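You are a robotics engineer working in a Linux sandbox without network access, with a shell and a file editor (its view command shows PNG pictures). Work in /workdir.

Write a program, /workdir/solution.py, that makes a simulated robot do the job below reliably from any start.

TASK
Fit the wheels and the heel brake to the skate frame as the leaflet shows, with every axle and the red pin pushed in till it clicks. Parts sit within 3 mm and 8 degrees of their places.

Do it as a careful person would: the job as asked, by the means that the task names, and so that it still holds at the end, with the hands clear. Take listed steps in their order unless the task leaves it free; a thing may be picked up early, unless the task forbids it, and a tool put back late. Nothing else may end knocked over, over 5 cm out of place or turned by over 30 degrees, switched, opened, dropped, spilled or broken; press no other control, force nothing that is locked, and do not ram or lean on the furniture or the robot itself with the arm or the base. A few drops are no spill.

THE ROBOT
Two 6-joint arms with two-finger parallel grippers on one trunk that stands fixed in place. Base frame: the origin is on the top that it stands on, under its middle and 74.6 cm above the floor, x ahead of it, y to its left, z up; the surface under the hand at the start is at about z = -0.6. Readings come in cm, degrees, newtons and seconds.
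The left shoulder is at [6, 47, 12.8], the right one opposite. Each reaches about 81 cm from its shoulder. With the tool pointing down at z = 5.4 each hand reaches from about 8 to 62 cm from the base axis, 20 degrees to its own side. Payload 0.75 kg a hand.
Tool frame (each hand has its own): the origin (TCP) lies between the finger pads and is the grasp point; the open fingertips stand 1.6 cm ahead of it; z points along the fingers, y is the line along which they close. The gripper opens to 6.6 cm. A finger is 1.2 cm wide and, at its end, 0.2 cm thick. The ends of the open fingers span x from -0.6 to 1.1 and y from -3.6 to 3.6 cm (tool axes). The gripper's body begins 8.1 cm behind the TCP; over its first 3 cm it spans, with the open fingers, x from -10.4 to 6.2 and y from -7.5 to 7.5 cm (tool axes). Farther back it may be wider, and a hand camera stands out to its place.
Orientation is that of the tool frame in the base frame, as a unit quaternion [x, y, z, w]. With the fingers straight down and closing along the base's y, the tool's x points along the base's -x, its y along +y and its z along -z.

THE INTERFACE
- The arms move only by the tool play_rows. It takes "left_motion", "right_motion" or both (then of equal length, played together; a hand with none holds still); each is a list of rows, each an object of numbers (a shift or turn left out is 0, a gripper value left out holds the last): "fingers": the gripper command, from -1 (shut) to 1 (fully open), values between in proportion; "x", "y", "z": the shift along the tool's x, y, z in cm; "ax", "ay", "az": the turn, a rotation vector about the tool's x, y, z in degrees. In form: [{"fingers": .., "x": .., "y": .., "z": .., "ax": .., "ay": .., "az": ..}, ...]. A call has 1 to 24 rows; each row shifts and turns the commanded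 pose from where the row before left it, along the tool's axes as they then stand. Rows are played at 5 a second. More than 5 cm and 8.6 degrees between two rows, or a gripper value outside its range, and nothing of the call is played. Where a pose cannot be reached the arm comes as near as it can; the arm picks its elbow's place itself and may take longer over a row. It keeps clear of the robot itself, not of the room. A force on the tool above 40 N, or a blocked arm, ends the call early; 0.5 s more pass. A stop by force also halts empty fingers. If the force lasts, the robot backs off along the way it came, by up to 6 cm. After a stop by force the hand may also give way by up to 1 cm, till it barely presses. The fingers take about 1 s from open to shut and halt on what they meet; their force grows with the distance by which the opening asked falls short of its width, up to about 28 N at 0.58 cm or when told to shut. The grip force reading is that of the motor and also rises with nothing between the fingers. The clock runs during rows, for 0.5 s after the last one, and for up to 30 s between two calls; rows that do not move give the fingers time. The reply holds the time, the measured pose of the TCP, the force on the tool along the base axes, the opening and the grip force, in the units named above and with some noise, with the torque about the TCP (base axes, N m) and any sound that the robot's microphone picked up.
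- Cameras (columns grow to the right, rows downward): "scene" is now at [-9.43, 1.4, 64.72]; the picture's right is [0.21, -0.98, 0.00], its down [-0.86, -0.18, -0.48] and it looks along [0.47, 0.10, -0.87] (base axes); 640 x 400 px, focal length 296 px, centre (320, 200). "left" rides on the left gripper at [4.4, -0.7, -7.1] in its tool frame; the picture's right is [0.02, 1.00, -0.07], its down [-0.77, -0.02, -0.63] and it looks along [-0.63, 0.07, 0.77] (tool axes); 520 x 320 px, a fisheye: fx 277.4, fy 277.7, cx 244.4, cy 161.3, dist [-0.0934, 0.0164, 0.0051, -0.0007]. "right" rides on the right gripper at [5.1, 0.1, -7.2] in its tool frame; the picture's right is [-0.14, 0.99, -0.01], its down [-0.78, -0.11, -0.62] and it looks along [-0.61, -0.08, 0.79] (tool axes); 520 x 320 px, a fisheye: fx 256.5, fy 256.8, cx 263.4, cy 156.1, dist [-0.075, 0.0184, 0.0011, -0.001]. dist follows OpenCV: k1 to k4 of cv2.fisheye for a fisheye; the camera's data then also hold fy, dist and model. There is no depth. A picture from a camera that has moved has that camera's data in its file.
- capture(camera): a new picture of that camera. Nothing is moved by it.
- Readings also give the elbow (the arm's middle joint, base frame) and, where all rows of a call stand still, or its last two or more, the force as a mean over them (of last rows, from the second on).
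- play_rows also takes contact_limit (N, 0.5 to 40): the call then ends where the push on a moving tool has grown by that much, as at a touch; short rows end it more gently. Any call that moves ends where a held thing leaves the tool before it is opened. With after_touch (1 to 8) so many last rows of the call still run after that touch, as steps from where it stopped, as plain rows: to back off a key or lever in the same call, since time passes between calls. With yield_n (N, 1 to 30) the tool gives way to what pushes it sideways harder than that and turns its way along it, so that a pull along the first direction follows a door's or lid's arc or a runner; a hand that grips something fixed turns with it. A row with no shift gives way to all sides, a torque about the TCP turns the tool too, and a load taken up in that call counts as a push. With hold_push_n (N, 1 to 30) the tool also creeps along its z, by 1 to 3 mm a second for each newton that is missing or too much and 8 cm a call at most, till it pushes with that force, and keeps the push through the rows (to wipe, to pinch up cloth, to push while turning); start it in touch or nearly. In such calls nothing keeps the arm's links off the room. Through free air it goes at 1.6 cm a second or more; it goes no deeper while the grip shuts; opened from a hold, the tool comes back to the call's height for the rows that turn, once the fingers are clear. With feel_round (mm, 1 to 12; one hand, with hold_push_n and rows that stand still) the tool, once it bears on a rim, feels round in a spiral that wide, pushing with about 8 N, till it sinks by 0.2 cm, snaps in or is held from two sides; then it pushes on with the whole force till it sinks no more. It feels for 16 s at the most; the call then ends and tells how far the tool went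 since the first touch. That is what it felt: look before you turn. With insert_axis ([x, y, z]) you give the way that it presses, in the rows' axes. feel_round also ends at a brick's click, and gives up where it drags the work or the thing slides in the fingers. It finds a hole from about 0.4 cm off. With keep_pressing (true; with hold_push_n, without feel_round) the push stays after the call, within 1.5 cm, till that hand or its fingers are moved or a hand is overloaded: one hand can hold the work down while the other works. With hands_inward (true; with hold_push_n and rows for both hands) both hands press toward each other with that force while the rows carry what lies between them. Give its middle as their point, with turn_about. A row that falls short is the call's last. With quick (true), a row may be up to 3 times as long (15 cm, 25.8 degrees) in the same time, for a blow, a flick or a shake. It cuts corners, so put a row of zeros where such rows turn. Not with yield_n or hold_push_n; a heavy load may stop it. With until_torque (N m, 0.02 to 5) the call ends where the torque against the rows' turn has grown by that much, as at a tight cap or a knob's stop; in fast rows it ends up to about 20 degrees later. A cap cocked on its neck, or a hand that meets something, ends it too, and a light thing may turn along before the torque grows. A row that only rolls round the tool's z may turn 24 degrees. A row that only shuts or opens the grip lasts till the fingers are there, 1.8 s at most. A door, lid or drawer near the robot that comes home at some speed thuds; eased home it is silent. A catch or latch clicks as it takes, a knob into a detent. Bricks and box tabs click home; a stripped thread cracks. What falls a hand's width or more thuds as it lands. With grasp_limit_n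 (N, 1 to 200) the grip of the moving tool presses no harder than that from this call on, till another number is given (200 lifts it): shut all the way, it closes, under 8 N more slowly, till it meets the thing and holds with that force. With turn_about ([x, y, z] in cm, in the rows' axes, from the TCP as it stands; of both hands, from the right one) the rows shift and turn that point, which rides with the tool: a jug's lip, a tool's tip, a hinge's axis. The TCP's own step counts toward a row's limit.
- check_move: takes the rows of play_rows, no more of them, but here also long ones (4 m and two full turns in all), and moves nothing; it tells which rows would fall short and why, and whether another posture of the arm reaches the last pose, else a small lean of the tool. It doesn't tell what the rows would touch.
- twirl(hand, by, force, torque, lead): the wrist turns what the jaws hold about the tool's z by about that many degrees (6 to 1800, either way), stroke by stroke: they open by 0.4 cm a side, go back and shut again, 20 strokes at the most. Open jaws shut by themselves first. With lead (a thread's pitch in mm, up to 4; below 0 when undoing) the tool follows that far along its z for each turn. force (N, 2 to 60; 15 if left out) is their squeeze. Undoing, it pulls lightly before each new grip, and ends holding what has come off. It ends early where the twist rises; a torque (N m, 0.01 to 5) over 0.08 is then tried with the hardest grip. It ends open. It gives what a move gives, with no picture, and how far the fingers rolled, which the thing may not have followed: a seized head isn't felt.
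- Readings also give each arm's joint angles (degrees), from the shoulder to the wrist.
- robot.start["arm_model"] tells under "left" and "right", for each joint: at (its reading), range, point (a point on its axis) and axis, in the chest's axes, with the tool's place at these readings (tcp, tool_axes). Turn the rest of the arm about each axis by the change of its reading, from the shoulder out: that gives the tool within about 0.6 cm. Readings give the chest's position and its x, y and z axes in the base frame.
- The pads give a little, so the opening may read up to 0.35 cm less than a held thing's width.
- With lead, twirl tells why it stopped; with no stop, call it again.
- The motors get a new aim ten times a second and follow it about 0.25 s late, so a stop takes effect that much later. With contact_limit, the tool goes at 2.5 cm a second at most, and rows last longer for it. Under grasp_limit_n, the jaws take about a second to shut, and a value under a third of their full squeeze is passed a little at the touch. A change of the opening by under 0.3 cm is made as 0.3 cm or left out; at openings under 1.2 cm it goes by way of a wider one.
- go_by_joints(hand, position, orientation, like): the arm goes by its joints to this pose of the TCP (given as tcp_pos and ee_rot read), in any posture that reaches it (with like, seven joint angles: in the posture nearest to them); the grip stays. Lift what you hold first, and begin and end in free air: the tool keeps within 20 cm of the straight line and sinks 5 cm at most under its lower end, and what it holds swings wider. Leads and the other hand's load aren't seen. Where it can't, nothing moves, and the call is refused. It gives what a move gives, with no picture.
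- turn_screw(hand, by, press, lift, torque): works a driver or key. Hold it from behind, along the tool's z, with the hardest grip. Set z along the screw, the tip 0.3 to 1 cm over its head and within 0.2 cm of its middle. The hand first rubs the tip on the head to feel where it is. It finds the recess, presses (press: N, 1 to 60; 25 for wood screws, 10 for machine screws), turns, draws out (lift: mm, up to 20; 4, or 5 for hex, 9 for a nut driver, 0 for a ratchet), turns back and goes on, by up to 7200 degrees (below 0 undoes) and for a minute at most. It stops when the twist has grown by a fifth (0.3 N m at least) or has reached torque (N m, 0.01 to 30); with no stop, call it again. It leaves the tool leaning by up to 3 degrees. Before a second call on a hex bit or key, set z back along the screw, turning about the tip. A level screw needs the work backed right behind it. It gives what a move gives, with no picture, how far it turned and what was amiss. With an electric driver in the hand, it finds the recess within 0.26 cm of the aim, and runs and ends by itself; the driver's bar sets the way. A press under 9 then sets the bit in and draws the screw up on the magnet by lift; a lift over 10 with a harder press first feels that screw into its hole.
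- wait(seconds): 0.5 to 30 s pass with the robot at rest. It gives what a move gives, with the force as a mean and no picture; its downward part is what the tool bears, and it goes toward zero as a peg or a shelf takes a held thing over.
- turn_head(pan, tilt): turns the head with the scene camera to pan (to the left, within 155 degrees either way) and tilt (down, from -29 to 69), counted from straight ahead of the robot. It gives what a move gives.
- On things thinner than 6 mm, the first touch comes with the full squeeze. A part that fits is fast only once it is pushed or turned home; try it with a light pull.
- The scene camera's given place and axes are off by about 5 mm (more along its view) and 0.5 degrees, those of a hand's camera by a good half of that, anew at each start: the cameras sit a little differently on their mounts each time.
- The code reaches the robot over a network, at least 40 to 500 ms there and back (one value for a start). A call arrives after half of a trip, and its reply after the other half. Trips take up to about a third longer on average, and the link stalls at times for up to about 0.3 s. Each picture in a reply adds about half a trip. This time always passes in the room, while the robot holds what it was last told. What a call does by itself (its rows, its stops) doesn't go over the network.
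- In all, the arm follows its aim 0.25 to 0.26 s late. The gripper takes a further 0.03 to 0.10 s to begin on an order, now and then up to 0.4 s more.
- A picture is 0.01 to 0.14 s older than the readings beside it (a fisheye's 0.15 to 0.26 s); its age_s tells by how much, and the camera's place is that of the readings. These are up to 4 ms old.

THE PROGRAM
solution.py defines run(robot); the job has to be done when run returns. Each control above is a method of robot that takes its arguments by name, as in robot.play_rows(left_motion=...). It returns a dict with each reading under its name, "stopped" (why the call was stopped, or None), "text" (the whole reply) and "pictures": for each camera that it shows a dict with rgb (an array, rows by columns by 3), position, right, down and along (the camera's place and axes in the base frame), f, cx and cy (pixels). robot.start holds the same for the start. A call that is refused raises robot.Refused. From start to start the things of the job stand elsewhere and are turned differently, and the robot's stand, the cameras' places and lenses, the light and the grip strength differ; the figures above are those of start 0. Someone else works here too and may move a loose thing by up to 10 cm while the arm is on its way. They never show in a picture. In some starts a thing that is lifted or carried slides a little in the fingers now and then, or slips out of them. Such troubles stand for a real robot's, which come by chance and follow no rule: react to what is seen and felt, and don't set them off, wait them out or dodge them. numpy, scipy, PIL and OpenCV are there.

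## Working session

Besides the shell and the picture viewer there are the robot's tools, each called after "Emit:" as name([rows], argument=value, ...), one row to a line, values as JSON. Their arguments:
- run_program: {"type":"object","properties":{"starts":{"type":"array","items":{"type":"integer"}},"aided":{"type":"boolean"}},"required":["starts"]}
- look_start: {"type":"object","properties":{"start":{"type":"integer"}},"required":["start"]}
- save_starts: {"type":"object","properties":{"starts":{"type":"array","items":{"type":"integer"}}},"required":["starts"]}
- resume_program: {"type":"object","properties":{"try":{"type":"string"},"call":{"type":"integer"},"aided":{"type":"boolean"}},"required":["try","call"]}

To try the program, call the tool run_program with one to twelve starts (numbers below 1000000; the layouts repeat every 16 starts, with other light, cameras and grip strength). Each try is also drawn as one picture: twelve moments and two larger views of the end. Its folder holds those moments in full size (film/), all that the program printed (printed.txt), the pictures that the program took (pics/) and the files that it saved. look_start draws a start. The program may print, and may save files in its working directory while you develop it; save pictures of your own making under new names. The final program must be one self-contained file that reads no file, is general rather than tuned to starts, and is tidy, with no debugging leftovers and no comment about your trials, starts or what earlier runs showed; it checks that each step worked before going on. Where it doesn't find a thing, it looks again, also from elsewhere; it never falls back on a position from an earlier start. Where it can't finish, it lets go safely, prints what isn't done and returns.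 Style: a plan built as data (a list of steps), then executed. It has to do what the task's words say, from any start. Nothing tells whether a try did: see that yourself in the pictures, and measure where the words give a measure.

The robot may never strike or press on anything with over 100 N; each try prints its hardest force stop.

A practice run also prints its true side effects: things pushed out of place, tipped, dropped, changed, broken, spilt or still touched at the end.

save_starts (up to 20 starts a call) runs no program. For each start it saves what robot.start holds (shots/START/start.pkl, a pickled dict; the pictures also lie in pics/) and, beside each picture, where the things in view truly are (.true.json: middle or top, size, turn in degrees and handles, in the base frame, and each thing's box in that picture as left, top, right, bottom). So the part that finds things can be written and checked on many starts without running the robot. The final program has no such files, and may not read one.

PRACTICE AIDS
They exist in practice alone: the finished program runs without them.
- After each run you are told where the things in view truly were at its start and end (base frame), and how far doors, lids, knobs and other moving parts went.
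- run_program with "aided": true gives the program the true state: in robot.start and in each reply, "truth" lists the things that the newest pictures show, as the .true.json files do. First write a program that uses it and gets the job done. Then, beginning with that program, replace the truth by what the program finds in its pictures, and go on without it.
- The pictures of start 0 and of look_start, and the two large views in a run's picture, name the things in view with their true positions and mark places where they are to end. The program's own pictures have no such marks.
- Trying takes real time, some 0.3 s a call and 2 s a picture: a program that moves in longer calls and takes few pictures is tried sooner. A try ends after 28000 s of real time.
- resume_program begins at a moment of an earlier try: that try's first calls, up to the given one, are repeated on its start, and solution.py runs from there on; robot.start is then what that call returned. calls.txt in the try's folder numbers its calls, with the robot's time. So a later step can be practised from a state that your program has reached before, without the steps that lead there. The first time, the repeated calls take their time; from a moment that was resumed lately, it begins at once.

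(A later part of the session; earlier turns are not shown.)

```bash
cd /workdir && wc -l src/*.py && ls dev runs
```

```text
   84 src/a_geom.py
  182 src/b_shapes.py
  100 src/c_models.py
  322 src/d_vision.py
  220 src/e_things.py
  253 src/f_arm.py
   60 src/g_calibration.py
  273 src/h_bench.py
  341 src/i_job.py
 1835 total
dev:
D.pkl
V.pkl
acc.py
ba0.py
base0.py
build.sh
e1.py
e2.py
e3.py
e4.py
e5.py
e6.py
errfit.py
fake.py
frames.py
hook.py
mont.py
pm.py
resight.py
scene1.pkl
scene10.pkl
scene4.pkl
scene6.pkl
scene8.pkl
scenes.py
show.py
sub.py
t.sh
tools.py
x_all.py
x_probe.py
x_wheels.py
zoom.py

runs:
002_start3
003_start0
004_start2
005_start2
006_start1
006_start10
006_start4
006_start6
006_start8
007_start3
007_start7
007_start9
008_start3
009_start3
010_start3
012_start0
012_start6
013_start6
014_start6
015_start4
015_start6
015_start7
016_start6
017_start1
017_start2
017_start4
017_start8
018_start0
018_start4
019_start0
019_start4
020_start11
020_start12
020_start5
021_start11
```

```bash
cd /workdir && cat src/a_geom.py src/b_shapes.py src/c_models.py
```

```text
"""Fits the wheels and the heel brake to an inline skate's frame.

Lengths are in cm, angles in degrees, poses are 4 x 4 matrices in the base frame.
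"""
import itertools
from contextlib import suppress
from functools import cached_property
from operator import itemgetter

import cv2
import numpy as np
from scipy.optimize import linear_sum_assignment
from scipy.spatial import ConvexHull, cKDTree
from scipy.spatial.transform import Rotation

# ---------------------------------------------------------------- geometry

X, Y, Z = np.eye(3)
ORIGIN = np.zeros(3)
SAME = np.eye(4)
inv = np.linalg.inv
norm = np.linalg.norm


def unit(v):
    return v / np.maximum(norm(v, axis=-1, keepdims=True), 1e-9)


def pose(rotation, position):
    result = np.eye(4)
    result[:3, :3], result[:3, 3] = rotation, position
    return result


def shift(*offset):
    return pose(np.eye(3), np.hstack(offset))


def turn(vector, about=ORIGIN):
    """The turn by a rotation vector about a point."""
    rotation = cv2.Rodrigues(np.radians(vector))[0]
    return pose(rotation, about - rotation @ about)


def carry(frame, points):
    return np.asarray(points) @ frame[:3, :3].T + frame[:3, 3]


def difference(goal, now):
    """The shift and the rotation vector that lead from one pose to another."""
    spin = Rotation.from_matrix(goal[:3, :3] @ now[:3, :3].T).as_rotvec(degrees=True)
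    return np.r_[goal[:3, 3] - now[:3, 3], spin]


def moved(frame, step):
    """A pose after a shift and a turn about its own origin."""
    return shift(step[:3]) @ turn(step[3:], frame[:3, 3]) @ frame


def standing(position, yaw):
    return shift(position) @ turn(Z * yaw)


def heading(vector):
    return np.degrees(np.arctan2(vector[1], vector[0]))


def grid(xs, ys, zs):
    return np.array(list(itertools.product(*map(np.atleast_1d, (xs, ys, zs)))), float)


def angle_between(one, other):
    return np.degrees(np.arccos(np.clip(unit(one) @ unit(other), -1, 1)))


def leeway(frame, shifts, turns):
    """Twists, one standard deviation long, along and about the axes of a pose."""
    axes, point = frame[:3, :3].T, frame[:3, 3]
    spins = axes * np.radians(np.broadcast_to(turns, 3))[:, None]
    twists = np.block([[axes * np.broadcast_to(shifts, 3)[:, None], np.zeros((3, 3))],
                       [np.cross(point, spins), spins]])
    return twists[twists.any(axis=1)]


# ---------------------------------------------------------------- shapes

PALE, GREEN, WOOD, ORANGE, GOLD, RED, BLUE, DARK = 2 ** np.arange(8, dtype=np.uint8)


class Solid:
    """A convex body: its corners, the planes that bound it, and the colours that it may show in."""

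    def __init__(self, corners, planes=None, colours=DARK):
        self.corners, self.colours = np.asarray(corners, float), colours
        self.planes = np.unique(ConvexHull(corners).equations.round(5) + 0.0, axis=0) if planes is None else planes

    def met(self, eye, sights):
        """Which of the lines of sight meet it, and at what distance."""
        middle = self.corners.mean(axis=0) - eye
        radius = norm(self.corners - eye - middle, axis=1).max()
        near = np.flatnonzero(middle @ middle - (sights @ middle) ** 2 < radius ** 2)
        slope = sights[near] @ self.planes[:, :3].T + 1e-12
        crossing = -(self.planes[:, :3] @ eye + self.planes[:, 3]) / slope
        enters = np.where(slope < 0, crossing, 0).max(axis=1, initial=0)
        meets = enters < np.where(slope > 0, crossing, np.inf).min(axis=1, initial=np.inf)
        return near[meets], enters[meets]


class Shape:
    """Solids that hide what is behind them, and sample points that show as edges.

    A sample is a point, its outward normal and the direction of its edge. On a curved
    surface that direction is zero: such a sample shows only where it is on the outline.
    """

    def __init__(self, samples=(), solids=()):
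        self.samples = np.reshape(samples, (-1, 3, 3))
        self.solids = list(solids)

    def __add__(self, other):
        return Shape(np.vstack([self.samples, other.samples]), self.solids + other.solids)

    def at(self, frame):
        samples = self.samples @ frame[:3, :3].T
        samples[:, 0] += frame[:3, 3]
        back = inv(frame)
        return Shape(samples, [Solid(carry(frame, solid.corners), solid.planes @ back, solid.colours)
                               for solid in self.solids])

    def painted(self, colours):
        return Shape(self.samples, [Solid(solid.corners, solid.planes, colours) for solid in self.solids])

    def bulk(self):
        return Shape(solids=self.solids)

    @cached_property
    def planes(self):
        """All the solids' planes, and where each solid's begin."""
        counts = [len(solid.planes) for solid in self.solids]
        return np.vstack([solid.planes for solid in self.solids]), np.cumsum(counts) - counts

    def distance(self, points):
        """How far outside each point is at the least."""
        planes, firsts = self.planes
        return np.maximum.reduceat(points @ planes[:, :3].T + planes[:, 3], firsts, axis=-1).min(axis=-1)

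    def contains(self, points):
        return self.distance(points) < 0

    def welded(self):
        """The shape without the seams where its solids meet."""
        point, normal, along = self.samples.transpose(1, 0, 2)
        side = np.cross(normal, along)
        seam = np.zeros(len(point), bool)
        for sign in (-1, 1):
            seam |= self.contains(point + 0.02 * sign * side + 0.002 * normal)
        return Shape(self.samples[~seam], self.solids)

    def hides(self, points, eye):
        hidden = np.zeros(len(points), bool)
        sights, distances = unit(points - eye), norm(points - eye, axis=1)
        for solid in self.solids:
            lines, enters = solid.met(eye, sights)
            hidden[lines] |= enters < distances[lines]
        return hidden

    @cached_property
    def corners(self):
        return np.vstack([solid.corners for solid in self.solids])

    @cached_property
    def middle(self):
        return (self.corners.min(axis=0) + self.corners.max(axis=0)) / 2

    @cached_property
    def size(self):
        return norm(self.skin[0].std(axis=0))

    @cached_property
    def skin(self):
        """Points spread evenly over the outside, with their normals and colours."""
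        hulls = [ConvexHull(solid.corners) for solid in self.solids]
        triangles = np.vstack([hull.points[hull.simplices] for hull in hulls])
        normals = np.vstack([hull.equations[:, :3] for hull in hulls])
        colours = np.repeat([solid.colours for solid in self.solids], [hull.nsimplex for hull in hulls])
        areas = norm(np.cross(*np.diff(triangles, axis=1).transpose(1, 0, 2)), axis=1)
        random = np.random.default_rng(0)
        faces = random.choice(len(areas), 4000, p=areas / areas.sum())
        points = np.einsum("ij,ijk->ik", random.dirichlet([1, 1, 1], len(faces)), triangles[faces])
        apart = np.where(self.contains(points + 0.004 * normals[faces]), 0, np.inf)
        chosen = []
        for _ in range(160):
            chosen.append(np.argmax(apart))
            apart = np.minimum(apart, norm(points - points[chosen[-1]], axis=1))
        return points[chosen], normals[faces[chosen]], colours[faces[chosen]]


def polyhedron(points, spacing=0.15):
    points = np.asarray(points, float)
    hull = ConvexHull(points)
    samples = []
    for face, neighbours in enumerate(hull.neighbors):
        for other in neighbours[neighbours > face]:
            one, two = hull.equations[[face, other], :3]
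            if one @ two < 0.9:
                a, b = points[np.intersect1d(hull.simplices[face], hull.simplices[other])]
                count = int(norm(b - a) / spacing) + 1
                places = a + np.outer((np.arange(count) + 0.5) / count, b - a)
                samples.append(np.stack(np.broadcast_arrays(places, unit(one + two), unit(b - a)), 1))
    return Shape(np.vstack(samples), [Solid(points)])


def box(xs, ys, zs):
    return polyhedron(grid(xs, ys, zs))


def plate(xs, outline):
    return polyhedron([(x, y, z) for x in xs for y, z in outline])


def spokes(count):
    angles = np.arange(count) * 2 * np.pi / count
    return np.c_[np.zeros(count), np.cos(angles), np.sin(angles)]


def ring(x, radius, normal, sharp=True):
    """Samples on a circle round the x axis; the normal is given as (axial, radial)."""
    out = spokes(max(24, int(radius * 40)) if sharp else 48)
    return Shape(np.stack([x * X + radius * out, unit(normal[0] * X + normal[1] * out),
                           np.cross(X, out) * sharp], 1))


def hole(x, y, z, radius, facing):
    return ring(x, radius, (facing, 0)).at(shift(0, y, z))


def lathed(profile):
    """A solid round the x axis, given by pairs of x and radius."""
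    return Shape(solids=[Solid(np.vstack([x * X + radius * spokes(20) for x, radius in profile]))])


def rod(start, end, radius):
    around = radius * spokes(12) @ np.linalg.svd([end - start])[2]
    return Shape(solids=[Solid(np.vstack([start + around, end + around]))])


def cone(x0, r0, x1, r1, rims=(True, True)):
    """A piece of a cone or cylinder along x."""
    shape = lathed([(x0, r0), (x1, r1)])
    count = int((x1 - x0) / 0.15) + 1
    for part in (np.arange(count) + 0.5) / count:
        shape += ring(x0 + part * (x1 - x0), r0 + part * (r1 - r0), (r0 - r1, x1 - x0), False)
    for x, radius, facing in itertools.compress([(x0, r0, -1), (x1, r1, 1)], rims):
        shape += ring(x, radius, (facing, 1))
    return shape


def join(shapes):
    return sum(shapes, Shape())


UPRIGHT = turn(-90 * Y)
MIRROR_X = np.diag([-1.0, 1, 1, 1])
MIRROR_Y = np.diag([1.0, -1, 1, 1])


# ---------------------------------------------------------------- the things
# Each thing has x along the axles, y towards the skate's toe and z up.

AXLE_HEIGHT = 6.57
AXLE_PLACES = (11.7, 3.9, -3.9, -11.7)
FRAME_SIDE = 1.95
HOLDER_SIDE = 2.3
HOLDER_REACH = 6.53
HOLDER_SEAT = shift(0, AXLE_PLACES[3] - HOLDER_REACH, 4.5)
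POCKET_FLOOR = 1.56
POCKET_RIM = 3.68
PIN_HEIGHT = 2.72
HEAD_LENGTH = 1.58
PAD_BORE = np.array([1.51, 0, 1.14])


def frame_shape():
    xs, valley, top = (1.54, 1.94), AXLE_HEIGHT - 1.1, AXLE_HEIGHT + 1.1
    wall = plate(xs, [(14.47, 1.95), (14.47, valley), (-14.5, valley), (-15.2, 4.46), (-15.2, 1.95)])
    wall += join(plate(xs, [(y + 2.82, valley), (y + 1.22, top), (y - 1.22, top), (y - 2.82, valley)])
                 for y in AXLE_PLACES)
    channel = (wall + wall.at(MIRROR_X) + box((-1.54, 1.54), (14.47, -15.2), (1.95, 2.38))).welded()
    holes = join(hole(x, y, AXLE_HEIGHT, 0.44, facing) for y in AXLE_PLACES for x, facing in zip(xs, (-1, 1)))
    heel = box((-1.93, 1.93), (-15.2, -19.44), (1.98, 4.46))
    peg = cone(4.46, 0.4, 5.39, 0.4, (False, False)) + cone(5.39, 0.4, 5.71, 0.18, (False, True))
    board = box((-3.94, 3.94), (16.83, -20.83), (0, 1.26)).painted(WOOD)
    screws = join(hole(1.29, y, x, 0.42, 1).at(UPRIGHT) for x in (-2.98, 2.98) for y in (15.75, -19.76))
    metal = channel + holes + holes.at(MIRROR_X) + heel + peg.at(shift(0, -17.48, 0) @ UPRIGHT)
    return board + screws + metal.painted(PALE)


def wheel_shape(radius, colours):
    angles = np.radians(np.arange(-90, 91, 7.5))
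    profile = np.c_[1.19 * np.sin(angles), radius - 1.25 + 1.24 * np.cos(angles), np.sin(angles), np.cos(angles)]
    tyre = join(ring(x, r, normal, False) for x, r, *normal in profile)
    hub = ring(1.18, 2.15, (1, 0)) + ring(1.16, 1.1, (1, 0)) + ring(1.49, 0.39, (1, 0))
    boss = lathed([(x, 0.6) for x in (-1.5, 1.5)]) + lathed([(x, 1.1) for x in (-1.188, 1.188)])
    solids = lathed(profile[::4, :2] * (0.98, 1)).painted(colours) + lathed([(x, 2.15) for x in (-1.18, 1.18)])
    return solids + boss.painted(PALE | DARK) + tyre + hub + hub.at(MIRROR_X)


def pin_shape(head, shaft, length, colours):
    steel = cone(0, shaft, length - 0.35, shaft, (False, False)) + cone(length - 0.35, shaft, length, shaft / 2, (False, True))
    return cone(-HEAD_LENGTH, head, 0, head).painted(colours) + steel.painted(PALE | DARK)


def holder_shape():
    outer, inner, walls = HOLDER_SIDE, 1.55, (POCKET_FLOOR, POCKET_RIM)
    side = box((inner, outer), (-2.25, 2.25), walls) + box((2.0, outer), (2.25, 7.62), (0.93, 3.05))
    end = box((-inner, inner), (1.86, 2.25), walls)
    floor = box((-outer, outer), (-2.25, 2.25), (0, POCKET_FLOOR))
    holes = (hole(outer, HOLDER_REACH, 2.0, 0.48, 1) + hole(2.0, HOLDER_REACH, 2.0, 0.48, -1)
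             + hole(outer, 0, PIN_HEIGHT, 0.33, 1) + hole(inner, 0, PIN_HEIGHT, 0.33, -1))
    body = (side + side.at(MIRROR_X) + end + end.at(MIRROR_Y) + floor).welded().painted(BLUE)
    return body + holes + holes.at(MIRROR_X) + hole(POCKET_FLOOR, 0.74, 0, 0.44, 1).at(UPRIGHT)


def pad_shape():
    bore = hole(*PAD_BORE, 0.38, 1)
    return box((-1.51, 1.51), (-1.8, 1.8), (0, 3.8)) + bore + bore.at(MIRROR_X)


REST_SLOTS = [shift(-1.0, y, 1.18) for y in (8, 4, 0, -4, -8)]
RACK_SLOTS = [shift(x, y, 0.56) for x in (-3.39, 3.39) for y in (-4.6, 4.6)]


def rest_shape():
    grooves = (-10.43, -8, -4, 0, 4, 8, 10.43)
    ridge = join(box((-0.39, 2.41), (a + 0.43, b - 0.43), (1.07, 2.02)) for a, b in zip(grooves, grooves[1:]))
    return (box((-3.5, 3.5), (-10, 10), (0, 1.07)) + ridge).painted(WOOD)


def rack_shape():
    slot = Shape(box((-1.26, 1.26), (-3.44, 3.44), (2.0, 2.5)).samples)
    return box((-5.6, 5.6), (-9, 9), (0, 2.5)).painted(WOOD) + join(slot.at(shift(place[:2, 3], 0)) for place in RACK_SLOTS)


def leaflet_shape():
    corners = [(x + back, y, z) for x, z in ((0, 0.3), (15.0, 26.3)) for y in (-21, 21) for back in (0, 0.2)]
    return polyhedron(corners).painted(~(GREEN | DARK))


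def finger_shape():
    """One finger in the tool frame, its inner face at y = 0; only its outline counts as edges."""
    tip = [(x, y, 1.68) for x in (0.79, -0.21) for y in (0.01, 0.19)]
    blade = polyhedron(tip + [(2.0, 0.59, -4), (-2.29, 0.59, -4), (1.91, 2.71, -4), (-2.29, 2.71, -4)])
    (_, _, z), (nx, ny, nz), _ = blade.samples.transpose(1, 2, 0)
    outline = (z > -3.5) & (((nx < -0.5) & (ny < -0.5)) | ((nx > 0.5) & (ny > 0.4)) | (nz > 0.6))
    knuckle = [(x, y, z) for y in (0.7, 3.2) for x, z in ((2.0, -3.7), (-2.29, -4), (2.0, -8), (-3.7, -8))]
    return Shape(blade.samples[outline], blade.solids + [Solid(knuckle)])


FINGER = finger_shape()


def fingers(gap):
    one = FINGER.at(shift(0, gap / 2, 0))
    return one + one.at(MIRROR_Y)
```

```bash
cd /workdir && cat src/d_vision.py
```

```text
# ---------------------------------------------------------------- pictures

WORK_AREA = box((-12, 80), (-60, 75), (-10, 30))
TINTS = {PALE: (0, 0), GREEN: (-0.23, -0.1), WOOD: (0.21, -0.35), ORANGE: (0.58, -0.75),
         GOLD: (0.18, -1.0), RED: (0.8, -0.1), BLUE: (-0.4, 0.4)}


def name_colours(rgb):
    """Each pixel's colour, going by the logarithms of red and blue over green."""
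    logs = np.log(cv2.GaussianBlur(rgb, (0, 0), 0.8) + 12)
    tint, light = logs[..., ::2] - logs[..., 1:2], logs.mean(axis=2)
    some, cast = tint[light > 3.4][::7], np.array([0.06, -0.04])
    for _ in range(6):
        cast = np.vstack([cast, some[norm(some - cast, axis=1) < 0.11]]).mean(axis=0)
    nearest = np.argmin([((tint - cast - value) ** 2).sum(axis=2) for value in TINTS.values()], axis=0)
    colours = np.array(list(TINTS))[nearest]
    table = np.median(light[colours == GREEN] if GREEN in colours else light)
    return np.where((colours == PALE) & (light < table - 0.05), DARK, colours)


def camera_pose(picture):
    axes = np.c_[picture["right"], picture["down"], picture["along"]]
    return pose(Rotation.from_matrix(axes).as_matrix(), picture["position"])


def distinct(ranked, apart, count):
    """The indices of the first few rows that lie well apart."""
    chosen, left = [], np.arange(len(ranked))
    while len(left) and len(chosen) < count:
        chosen.append(left[0])
        left = left[norm(ranked[left] - ranked[left[0]], axis=1) > apart]
    return chosen


class Fit:
    """A pose found in a picture, with the share and the number of its edge samples that were seen."""

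    def __init__(self, frame, share=0.0, seen=0, merit=-np.inf, mix=None, spread=None):
        self.pose, self.share, self.seen, self.merit = frame, share, seen, merit
        self.mix, self.spread = mix, spread


class View:
    """A picture with its lens, its pose and the edges in it."""

    BINS = 12
    arm = None

    def __init__(self, picture):
        self.rgb = np.asarray(picture["rgb"], np.float32)
        self.size = np.array(self.rgb.shape[1::-1])
        self.focal = np.array([picture["f"], picture.get("fy", picture["f"])])
        self.centre = np.array([picture["cx"], picture["cy"]]) - 0.5
        self.fisheye = picture["dist"] if picture.get("model") == "fisheye" else None
        self.pose = camera_pose(picture)
        self.find_edges()
        self.colours = np.pad((name_colours(self.rgb) * self.lit)[1:-1, 1:-1], 1)

    @property
    def eye(self):
        return self.pose[:3, 3]

    def bend(self, angle):
        if self.fisheye is None:
            return np.tan(np.minimum(angle, 1.5))
        angle = np.minimum(angle, 1.5)
        return angle * np.polyval(np.r_[self.fisheye[::-1], 1], angle ** 2)

    def project(self, points):
        local = (points - self.eye) @ self.pose[:3, :3]
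        off = norm(local[..., :2], axis=-1, keepdims=True) + 1e-9
        return local[..., :2] / off * self.bend(np.arctan2(off, local[..., 2:])) * self.focal + self.centre

    def rays(self, pixels):
        flat = (np.asarray(pixels) - self.centre) / self.focal
        table = np.linspace(0, 1.4, 600)
        angle = np.interp(norm(flat, axis=-1, keepdims=True), self.bend(table), table)
        return np.concatenate([unit(flat) * np.sin(angle), np.cos(angle)], -1) @ self.pose[:3, :3].T

    def on_level(self, pixels, height):
        rays = self.rays(pixels)
        return self.eye + rays * (height - self.eye[2]) / np.minimum(rays[..., 2:], -1e-3)

    def shows(self, pixels, margin=3):
        inside = ((pixels >= margin) & (pixels < self.size - 1 - margin)).all(axis=-1)
        return inside & self.sample(self.lit, pixels)

    def sample(self, layer, pixels):
        nearest = np.clip(pixels + 0.5, 0, self.size - 1).astype(int)
        return layer[nearest[..., 1], nearest[..., 0]]

    def coloured(self, shape, frame, screen=Shape()):
        """How far what can be seen of a shape shows in its colours, from 0 to 1; less if little can be seen."""
        points, normals, colours = shape.skin
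        points = carry(frame, points + 0.02 * normals)
        pixels = self.project(points)
        areas = np.abs((normals @ frame[:3, :3].T * unit(points - self.eye)).sum(axis=1))
        areas *= ~shape.bulk().at(frame).hides(points, self.eye)
        shown = areas * (self.shows(pixels) & ~screen.hides(points, self.eye))
        return shown @ (self.sample(self.colours, pixels) & colours > 0) / max(shown.sum(), 0.4 * areas.sum(), 1)

    def find_edges(self):
        """Edge points to a fraction of a pixel, with the direction across each."""
        smooth = cv2.GaussianBlur(self.rgb, (0, 0), 0.8)
        grey = self.grey = smooth.mean(axis=2)
        tint = cv2.GaussianBlur(smooth - grey[..., None], (0, 0), 0.7)
        layers = np.dstack([grey, tint * 1.2])
        dx, dy = (cv2.Scharr(layers, -1, *order, scale=1 / 32) for order in ((1, 0), (0, 1)))
        xx, xy, yy = (np.einsum("ijk,ijk->ij", a, b) for a, b in ((dx, dx), (dx, dy), (dy, dy)))
        angle = 0.5 * np.arctan2(2 * xy, xx - yy)
        strength = np.sqrt(0.5 * (xx + yy + np.hypot(xx - yy, 2 * xy)))
        rows, columns = np.indices(grey.shape, np.float32)
        across = np.dstack([np.cos(angle), np.sin(angle)])
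        grid = np.dstack([columns, rows])
        ahead, behind = (cv2.remap(strength, grid + sign * across, None, cv2.INTER_LINEAR) for sign in (1, -1))
        self.lit = np.ones(grey.shape, bool)
        if self.fisheye is not None:
            self.lit = norm((grid - self.centre), axis=2) < 0.49 * self.size[0]
        floor = np.median(strength) * 1.8 + 0.012 * grey
        keep = (strength > ahead) & (strength >= behind) & (strength > floor) & self.lit
        _, labels, stats, _ = cv2.connectedComponentsWithStats(keep.astype(np.uint8))
        keep &= stats[labels, cv2.CC_STAT_AREA] >= 5
        offset = 0.5 * (behind - ahead)[keep] / (ahead + behind - 2 * strength)[keep]
        self.edges = grid[keep] + offset[:, None] * across[keep]
        self.angles = angle[keep]
        self.clarity = np.minimum(strength[keep] / floor[keep] / 2.5, 1)
        self.tree = cKDTree(self.keys(self.edges, self.angles))
        self.distances = None

    @staticmethod
    def keys(pixels, angles):
        return np.c_[pixels, 5 * np.cos(2 * angles), 5 * np.sin(2 * angles)]

    def distance_maps(self):
        """For each direction, how far every pixel is from an edge that runs so."""
        if self.distances is None:
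            column, row = np.clip(self.edges.round(), 0, self.size - 1).astype(int).T
            maps = []
            for angle in np.arange(self.BINS) * np.pi / self.BINS:
                alike = np.abs(np.sin(self.angles - angle)) < 0.28
                blank = np.ones(self.lit.shape, np.uint8)
                blank[row[alike], column[alike]] = 0
                far = cv2.distanceTransform(blank, cv2.DIST_L2, 3)
                far[~self.lit] = far[[0, -1]] = far[:, [0, -1]] = 4
                maps.append(np.minimum(far, 50))
            self.distances = np.array(maps)
        return self.distances

    def outline(self, shape, screen, cell=3.0):
        """The samples of a placed shape that show as edges: points and their edges' directions."""
        point, normal, along = shape.samples.transpose(1, 0, 2)
        sight = unit(point - self.eye)
        curved = ~along.any(axis=1)
        keep = ~curved | (np.abs((normal * sight).sum(axis=1)) < 0.066)
        point, normal, along, sight, curved = (a[keep] for a in (point, normal, along, sight, curved))
        along = np.where(curved[:, None], np.cross(normal, sight), along)
        pixels, angles = self.trace(point, along)
        keep = np.flatnonzero(self.shows(pixels))
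        keep = keep[~(shape.bulk() + screen.bulk()).hides(point[keep] + 0.03 * normal[keep], self.eye)]
        cells = np.c_[pixels[keep] // cell, np.round(angles[keep] * 4 / np.pi) % 4] @ [4, 4000, 1]
        keep = keep[np.unique(cells, return_index=True)[1]]
        return point[keep], along[keep]

    def trace(self, points, along):
        pixels = self.project(points)
        run = self.project(points + 0.02 * along) - pixels
        return pixels, np.arctan2(run[:, 0], -run[:, 1])

    def flow(self, points, twists):
        """How far each twist moves each point in the picture."""
        steps = twists[:, None, :3] + np.cross(twists[:, None, 3:], points)
        return (self.project(points + 0.01 * steps) - self.project(points)) / 0.01

    def search(self, points, along, twists, tries=3):
        """The few mixes of the twists that bring the outline nearest to edges, by annealed sampling."""
        random = np.random.default_rng(0)
        some = random.permutation(len(points))[:220]
        pixels, angles = self.trace(points[some], along[some])
        flow = self.flow(points[some], twists).reshape(len(twists), -1)
        maps = self.distance_maps()
        layer = (np.round(angles * self.BINS / np.pi).astype(int) % self.BINS) * maps[0].size
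        spread = flow @ flow.T / len(some)
        reach, scale = np.sqrt(np.trace(spread)), np.linalg.cholesky(spread + 1e-6 * np.eye(len(twists)))
        mixes = 1.2 * random.standard_normal((int(np.clip(150 * reach, 300, 4000)), len(twists)))
        mixes[0] = 0
        for blur in np.geomspace(np.clip(reach / 5, 1.5, 6), 1.2, 7):
            at = (mixes.astype(np.float32) @ flow.astype(np.float32) + pixels.astype(np.float32).ravel() + 0.5).astype(np.int32)
            column, row = np.clip(at[:, ::2], 0, self.size[0] - 1), np.clip(at[:, 1::2], 0, self.size[1] - 1)
            far = maps.ravel()[layer + row * self.size[0] + column] / np.float32(blur)
            merit = (1 / (1 + far * far)).mean(axis=1) - 0.002 * (mixes ** 2).sum(axis=1)
            ranked = mixes[np.argsort(-merit)[:300]]
            best = ranked[distinct(ranked @ scale, blur, 24)]
            jitter = np.linalg.cholesky(inv(2 * np.eye(len(twists)) + 2.5 * spread / blur ** 2))
            mixes = np.repeat(best, 30, axis=0)
            mixes = np.vstack([best, mixes + random.standard_normal(mixes.shape) @ jitter.T])
        return best[distinct(best @ scale, 2.5, tries)]

    def match(self, points, along):
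        """For each sample: the direction across it, the distance to its edge and how far that is trusted."""
        pixels, angles = self.trace(points, along)
        across = np.c_[np.cos(angles), np.sin(angles)]
        far, nearest = self.tree.query(self.keys(pixels, angles))
        miss = ((self.edges[nearest] - pixels) * across).sum(axis=1)
        aside = np.maximum(far ** 2 - miss ** 2, 0)
        return across, miss, self.clarity[nearest] / (1 + (aside / 7) ** 2)

    def fit(self, shape, guess, twists, screen=Shape()):
        """The pose of a shape whose edges match the picture's, within the leeway of the twists."""
        placed = shape.at(guess)
        points, along = self.outline(placed, screen)
        if len(points) < 10:
            return Fit(guess)
        middle = points.mean(axis=0)

        def motion(mix):
            slide, spin = np.split(mix @ twists, 2)
            return shift(slide + np.cross(spin, middle)) @ turn(np.degrees(spin), middle)

        best = Fit(guess)
        for mix in self.search(points, along, twists):
            for tolerances in ((2.5, 2.0, 1.5, 1.2), (1.2, 1.0, 0.8, 0.8, 0.8)):
                start = motion(mix)
                shown, runs = self.outline(placed.at(start), screen)
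                if len(shown) < 10:
                    break
                for tolerance in tolerances:
                    step = motion(mix) @ inv(start)
                    now = carry(step, shown)
                    across, miss, trust = self.match(now, runs @ step[:3, :3].T)
                    slopes = (self.flow(now, twists) * across).sum(axis=2)
                    weighted = slopes * 0.3 * trust / (1 + (miss / tolerance / 1.5) ** 2) ** 2
                    spread = inv(weighted @ slopes.T + np.eye(len(mix)))
                    mix = mix + spread @ (weighted @ miss - mix)
            else:
                seen = (np.minimum(1.5 * trust, 1) * np.exp(-0.5 * (miss / 1.1) ** 2)).sum()
                merit = seen / max(len(shown), 0.8 * len(points)) - 0.002 * mix @ mix
                if merit > best.merit:
                    best = Fit(motion(mix) @ guess, seen / len(shown), seen, merit, mix, spread)
        return best


class Lookout:
    """Searches a picture for a shape's colours, making little of what the known things account for."""

    def __init__(self, view, screen, level):
        self.view, self.level = view, level
        coarse = np.dstack(np.meshgrid(*(np.arange(0.5, extent, 2) for extent in view.size)))
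        sights = view.rays(coarse.reshape(-1, 2))
        known, depth = np.zeros(len(sights), np.uint8), np.full(len(sights), np.inf)
        for solid in screen.solids:
            lines, enters = solid.met(view.eye, sights)
            known[lines] |= solid.colours
            depth[lines] = np.minimum(depth[lines], enters)
        known, self.depth = (layer.reshape(coarse.shape[:2]).repeat(2, 0).repeat(2, 1) for layer in (known, depth))
        self.known = np.bitwise_or.reduce([np.roll(known, step, (0, 1)) for step in itertools.product((-3, 0, 3), repeat=2)])
        self.plain = view.colours & (self.known | GREEN) > 0
        points, along = view.outline(screen, Shape())
        _, miss, trust = view.match(points, along)
        self.traces = points[(trust > 0.3) & (np.abs(miss) < 2)]

    def belied(self, shape):
        """How many edge samples of the known things show, though this shape would hide them."""
        middle = self.view.project(shape.middle)
        rays = self.view.rays(middle + 1.12 * (self.view.project(self.traces) - middle))
        return shape.hides(self.view.eye + rays * norm(self.traces - self.view.eye, axis=1)[:, None], self.view.eye).sum()

    def rate(self, shape, turns, middles):
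        """The area that shows a shape's colours less the area that doesn't, as far as it stands out all round."""
        view, (points, normals, colours) = self.view, shape.skin
        backs = turns.inv().as_matrix()
        points, normals = (points - shape.middle) @ backs + middles[:, None], normals @ backs
        distances, pixels = norm(points - view.eye, axis=2), view.project(points)
        areas = np.maximum((normals * (view.eye - points)).sum(axis=2), 0) / distances ** 3
        match, known = (view.sample(layer, pixels) & colours > 0 for layer in (view.colours, self.known))
        hidden = view.sample(self.depth, pixels) < distances - 0.5
        evidence = np.where(match, np.where(known | hidden, 0.2, 1), np.where(hidden, 0, -1))
        ways = spokes(12)[:, 1:]
        corners = np.take_along_axis(pixels, np.argmax(pixels @ ways.T, axis=1)[..., None], 1)
        corners += ways * (2.5 + 0.5 * view.focal / distances[:, :1, None])
        sides = np.roll(corners, 1, axis=1) - corners
        plain = np.mean([view.sample(self.plain, corners + part * sides) for part in (0.17, 0.5, 0.83)], axis=0)
        return (evidence * areas).mean(axis=1) * (0.05 + np.average(plain, 1, norm(sides, axis=2)) ** 2)

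    def spot(self, shape, postures, tumbles, count):
        """The likeliest poses: in one of the postures on the table or, if it tumbles, any way on anything."""
        view, random, tries = self.view, np.random.default_rng(0), 3000
        main, (points, _, colours) = shape.solids[0].colours, shape.skin
        points, size = points - shape.middle, shape.size
        _, blobs, stats, _ = cv2.connectedComponentsWithStats(view.colours & ~self.known & main)
        pixels = np.argwhere(view.colours & main)[:, ::-1]
        pixels = pixels[WORK_AREA.contains(view.on_level(pixels, self.level))]
        if not len(pixels):
            return []
        chances = 1 / np.sqrt(stats[view.sample(blobs, pixels), cv2.CC_STAT_AREA] + 50)
        pixels = random.choice(pixels, tries, p=chances / chances.sum())
        loose = tumbles & (random.random((tries, 1)) < 0.6)
        turns = (Rotation.from_rotvec(random.uniform(-np.pi, np.pi, (tries, 3)) * np.where(loose, 1, Z))
                 * Rotation.from_matrix(random.choice(postures, tries)[:, :3, :3]))
        lifts = loose * random.exponential(2, (tries, 1))
        offsets = turns.apply(random.choice(points[colours == main], tries))
        aims = view.on_level(pixels, self.heights(points, turns) + lifts + offsets[:, 2:]) - offsets
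        for jitter in (0.25, 0.18, 0.12, 0.08, 0.05, 0.03, 0):
            heights = self.heights(points, turns) + lifts
            middles = view.eye + (aims - view.eye) * (heights - view.eye[2]) / (aims[:, 2:] - view.eye[2])
            to_table = (view.eye[2] - self.level) / unit(view.eye - middles)[:, 2]
            scores = self.rate(shape, turns, middles) * to_table ** 2 * (1 - 0.04 * lifts[:, 0])
            ranked = np.argsort(-scores)[:600]
            placed = points @ turns[ranked].inv().as_matrix()
            looks = (placed.transpose(0, 2, 1) @ placed).reshape(-1, 9) / (len(points) * size)
            feet = view.eye + unit(middles - view.eye) * to_table[:, None]
            best = ranked[distinct(np.c_[feet[ranked], looks, 2 * placed.mean(axis=1)], 0.4 * size, 20)]
            kin = np.tile(best, 40)
            noise = jitter * random.standard_normal((len(kin), 7))
            noise[:len(best)] = 0
            loose, aims = loose[kin], middles[kin] + size * noise[:, :3]
            turns = Rotation.from_rotvec(1.5 * noise[:, 3:6] * np.where(loose, 1, Z)) * turns[kin]
            lifts = loose * np.clip(lifts[kin] + 6 * noise[:, 6:], 0, 9)
        return [pose(rotation, aim) @ shift(-shape.middle) for rotation, aim, _ in zip(turns.as_matrix(), aims, best[:count])]

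    def heights(self, points, turns):
        return self.level - (turns.as_matrix()[:, 2] @ points.T).min(axis=1, keepdims=True)
```

```bash
cd /workdir && cat src/e_things.py src/g_calibration.py
```

```text
# ---------------------------------------------------------------- what is known of each thing

DOWN = turn(180 * Y)
FINGERTIP = np.array([0.3, 0, 1.4])
HALF_TURNS = [SAME, turn(180 * Z)]
ROLLS = [turn(angle * X) for angle in range(0, 360, 10)]
ON_EACH_FACE = [turn(vector) for vector in (ORIGIN, 90 * X, 180 * Y, 90 * Y, -90 * Y, -90 * X)]


class Thing:
    """A shape and its pose on whatever bears it.

    Its postures are the ways it can lie on a table, the usual one first. Its nests are the places on
    other things that it may fall into.
    """

    postures = [SAME]
    lookalikes = [SAME]
    contents = ()
    viewed_from = 27
    bearer = local = last_seen = None
    seen_close = fallen = False

    def __init__(self, name, shape):
        self.name, self.shape, self.nests = name, shape, []

    @property
    def pose(self):
        return self.bearer.pose @ self.local

    @property
    def middle(self):
        return carry(self.pose, self.shape.middle)

    @property
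    def found(self):
        return self.bearer is not None and (not isinstance(self.bearer, Thing) or self.bearer.found)

    def whole(self):
        """The shape to look for."""
        return self.shape

    def put(self, frame, bearer=None):
        self.bearer = bearer or self.bearer
        self.local = inv(self.bearer.pose) @ frame

    def lose(self):
        if self.found:
            self.last_seen, self.fallen = self.middle, isinstance(self, Part)
        self.bearer, self.seen_close = None, False

    def nest_poses(self):
        return [bearer.pose @ nest for bearer, nest in self.nests if bearer.found]

    def lying(self, frame, level):
        """The pose, raised or lowered till the thing rests at that level."""
        return shift(Z * (level - carry(frame, self.shape.corners)[:, 2].min())) @ frame

    @staticmethod
    def tilt(frame, posture):
        return angle_between(frame[2, :3], posture[2, :3])

    def lies_flat(self, level):
        return (min(self.tilt(self.pose, posture) for posture in self.postures) < 2.5
                and norm(self.lying(self.pose, level) - self.pose) < 0.6)

    def alike(self, frame):
        """The poses that are easily taken for this one."""
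        return [frame @ shift(self.shape.middle) @ other @ shift(-self.shape.middle) for other in self.lookalikes]

    def marked(self, view, frame):
        """What speaks for a pose in a picture, besides its edges and colours."""
        return 0

    def sights(self):
        """The lines of sight that tell most of how it lies."""
        return []


class Frame(Thing):
    lookalikes = HALF_TURNS


class Stand(Thing):
    """A thing with parts in its slots."""

    lookalikes = HALF_TURNS

    def __init__(self, name, shape, slots, parts):
        super().__init__(name, shape)
        self.parts = parts
        for index, part in enumerate(parts):
            part.nests = [(self, part.lying(slot, slot[2, 3])) for slot in slots]
            part.bearer, part.local = part.nests[index]

    @property
    def contents(self):
        return [part for part in self.parts if part.bearer is self]

    def whole(self):
        colours = np.bitwise_or.reduce([solid.colours for part in self.parts for solid in part.shape.solids])
        return self.shape + join(part.shape.at(part.local) for part in self.contents).painted(colours)

    def places(self, part):
        return [self.pose @ nest for bearer, nest in part.nests if bearer is self]

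    def sort(self, view):
        """Tells by their colours which part is in which slot."""
        shares = [[view.coloured(part.shape, place) for place in self.places(part)] for part in self.contents]
        for part, index in zip(self.contents, linear_sum_assignment(shares, maximize=True)[1]):
            part.put(self.places(part)[index])


class Grip:
    """The tool's pose on a part, the part's width there, and how much less this grip is liked."""

    spare = 1.6
    sink = None

    def __init__(self, point, yaw, pitch, width, cost=0, posture=SAME):
        self.pose = shift(point) @ posture @ turn(yaw * Z) @ turn(-pitch * Y) @ DOWN @ shift(-FINGERTIP)
        self.width, self.cost = width, cost


class BossGrip(Grip):
    """For a wheel that lies flat, too wide for the fingers: they rest on its bearing and pinch the boss."""

    spare = 0.9
    sink = X

    def __init__(self, yaw, pitch):
        super().__init__((-1.95, 0, 0.005 * -abs(pitch)), yaw, pitch, 1.2, 14 - 0.1 * abs(pitch))


class Part(Thing):
    """A thing to fit. It comes to its seat along its way: through free air, then through tight places.

    Both are given as distances from the seat. Its twins are the turns that leave it the same.
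    """

    way = -Z
    twins = [SAME]
    viewed_from = 20
    clicks = False

    @property
    def unit(self):
        """What to look for to find it: its stand, or itself."""
        return self.bearer if isinstance(self.bearer, Stand) else self

    def sights(self):
        return [side * self.pose[:3, 0] - 1.1 * Z for side in (-1, 1)]


class Wheel(Part):
    postures = [UPRIGHT, SAME]
    twins = [roll @ half for roll in ROLLS for half in HALF_TURNS]
    grips = [Grip((0, 0, 2.2), 90, 0, 2.38)]
    grips += [BossGrip(yaw, side * pitch) for yaw, side in ((0, 1), (180, -1)) for pitch in (50, 62, 74)]
    free, tight = (6.0, 2.4), (1.2, 0)

    def __init__(self, name, colours, radius):
        super().__init__(name, wheel_shape(radius, colours))


class Pin(Part):
    postures = [turn(5 * Y)]
    way = X
    twins = ROLLS
    clicks = True
    presses = [roll @ Grip((-2.2, 0, -0.15), 0, pitch, 0).pose for roll in ROLLS for pitch in (30, 45)]

    def __init__(self, name, colours, head, shaft, length):
        super().__init__(name, pin_shape(head, shaft, length, colours))
        self.grips = [Grip((-back, 0, -0.1), 0, pitch, 2 * head, cost) for back, pitch, cost in
                      ((1.2, 0, 3), (1.05, 12, 1.5), (1.0, 25, 0), (1.0, 35, 0.3), (1.0, 45, 1))]
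        self.free, self.tight = (length + 2, length + 0.4), (length - 0.7, length - 1.6)

    def sights(self):
        return [side * np.cross(self.pose[:3, 0], Z) - 2 * Z for side in (-1, 1)]


class Holder(Part):
    postures = ON_EACH_FACE[:5]
    lookalikes = [SAME, turn(180 * Y)]
    grips = [Grip((0, 0.8, 2.1), yaw, pitch, 4.6, cost)
             for yaw, cost in ((90, 0), (-90, 4)) for pitch in range(0, 360, 10)]
    grips += [Grip((1.7 * side, 0.8, 1.84), yaw, pitch, 3.68, 0, turn(90 * side * Y))
              for side in (-1, 1) for yaw in (-90, 90) for pitch in (-45, -30, 30, 45)]
    free, tight = (5.6, 2.7), (1.7, 0.6, 0)


class Pad(Part):
    postures = ON_EACH_FACE
    twins = HALF_TURNS
    lookalikes = [face @ turn(yaw * Z) for face in ON_EACH_FACE for yaw in (0, 90)]
    grips = [Grip((0, 0, 2.9 if abs(pitch) < 70 else 1.6), yaw, pitch, 3.02 if yaw else 3.6)
             for yaw in (0, 90) for pitch in range(-150, 151, 15)]
    free, tight = (4.0, 2.5), (1.5, 0)

    def marked(self, view, frame):
        """How well the bore stands out from the face round it."""
        facing = unit(carry(inv(frame), view.eye) - self.shape.middle)[0]
        mouth = PAD_BORE * (np.sign(facing), 1, 1)
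        inner, outer = (view.sample(view.grey, view.project(carry(frame, mouth + radius * spokes(16)))) for radius in (0.2, 0.7))
        contrast = norm(inner - outer.mean()) / 4 / (outer.std() + 0.5)
        return 0.08 * np.clip(contrast - 1, 0, 3) * (abs(facing) > 0.015 * norm(view.eye - frame[:3, 3]))


def make_rack():
    wheels = [Wheel(*data) for data in [("white wheel", PALE, 3.6), ("orange wheel", ORANGE | GOLD | RED, 3.8)] * 2]
    return Stand("wheel rack", rack_shape(), RACK_SLOTS, wheels)


def make_rest():
    pins = [Pin("gold axle", GOLD | ORANGE, 0.78, 0.37, 4.12) for _ in range(3)]
    pins += [Pin("black axle", DARK, 0.78, 0.37, 4.84), Pin("red pin", RED | ORANGE, 0.67, 0.25, 4.84)]
    return Stand("axle rest", rest_shape(), REST_SLOTS, pins)

class Calibration:
    """A Kalman filter over what the readings leave out, fed by the hand cameras' pictures.

    For each arm: steady offsets of its joints, offsets that wander with its posture, and how its
    camera sits. Last: the shift and the yaw of the skate frame from where it was first seen.
    """

    STEADY = np.array([1.2, 0.6, 0.6, 2.5, 2.0, 3.2])
    WANDER = np.array([0.06, 0.06, 0.08, 0.15, 0.15, 0.15])
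    CAMERA = np.array([0.3, 0.3, 0.35, 0.35, 0.35, 0.35])
    FRAME = np.array([1.0, 1.0, 0.5, 0.6])

    def __init__(self, arms, frame):
        self.blocks = dict(zip(arms, np.arange(36).reshape(2, 3, 6)))
        self.postures = {arm: arm.read for arm in arms}
        self.first = self.pose = frame
        self.state = np.zeros(40)
        self.spread = np.diag(np.hstack([self.STEADY, self.WANDER, self.CAMERA] * 2 + [self.FRAME]) ** 2)

    def see_fingers(self, arm, view):
        slopes = np.zeros((40, 6))
        slopes[self.blocks[arm][2]] = -leeway(view.pose, 1, 1)
        return self.update(arm, view, fingers(arm.gap), arm.pose, slopes, Shape(), 0.55)

    def see_frame(self, arm, view, shape, screen):
        steady, wander, camera = self.blocks[arm]
        kept = 0.97 * np.exp(-norm(arm.read - self.postures[arm]) / 40)
        self.postures[arm] = arm.read
        self.state[wander] *= kept
        self.spread[wander] *= kept
        self.spread[:, wander] *= kept
        self.spread[wander, wander] += (1 - kept ** 2) * self.WANDER ** 2
        self.apply(arm, view)
        slopes = np.zeros((40, 6))
        slopes[steady] = slopes[wander] = -arm.chain.twists(arm.angles)
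        slopes[camera] = -leeway(view.pose, 1, 1)
        slopes[-4:] = leeway(self.pose, 1, Z)
        return self.update(arm, view, shape, self.pose, slopes, screen, 0.45)

    def update(self, arm, view, shape, guess, slopes, screen, least):
        """Fits the shape with the leeway that the state's spread gives it; tells whether it was seen."""
        root = np.linalg.cholesky(self.spread)
        mixes, sizes, twists = np.linalg.svd(np.vstack([root.T @ slopes, leeway(arm.pose, 0.02, 0.12)]), False)
        fit = view.fit(shape, guess, sizes[:, None] * twists, screen)
        if fit.share < least or fit.seen < 40:
            return False
        gain = root @ mixes[:40]
        self.state += gain @ fit.mix
        self.spread += np.diag(0.05 * gain @ fit.mix) ** 2 - gain @ (np.eye(6) - fit.spread) @ gain.T
        self.apply(arm, view)
        return True

    def apply(self, looking, view):
        for arm, block in self.blocks.items():
            steady, wander, camera = self.state[block]
            arm.offsets, arm.mount = steady + wander, arm.bracket @ moved(SAME, camera)
        self.pose = moved(self.first, np.r_[self.state[-4:-1], self.state[-1] * Z])
        view.pose = looking.pose @ looking.mount
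```

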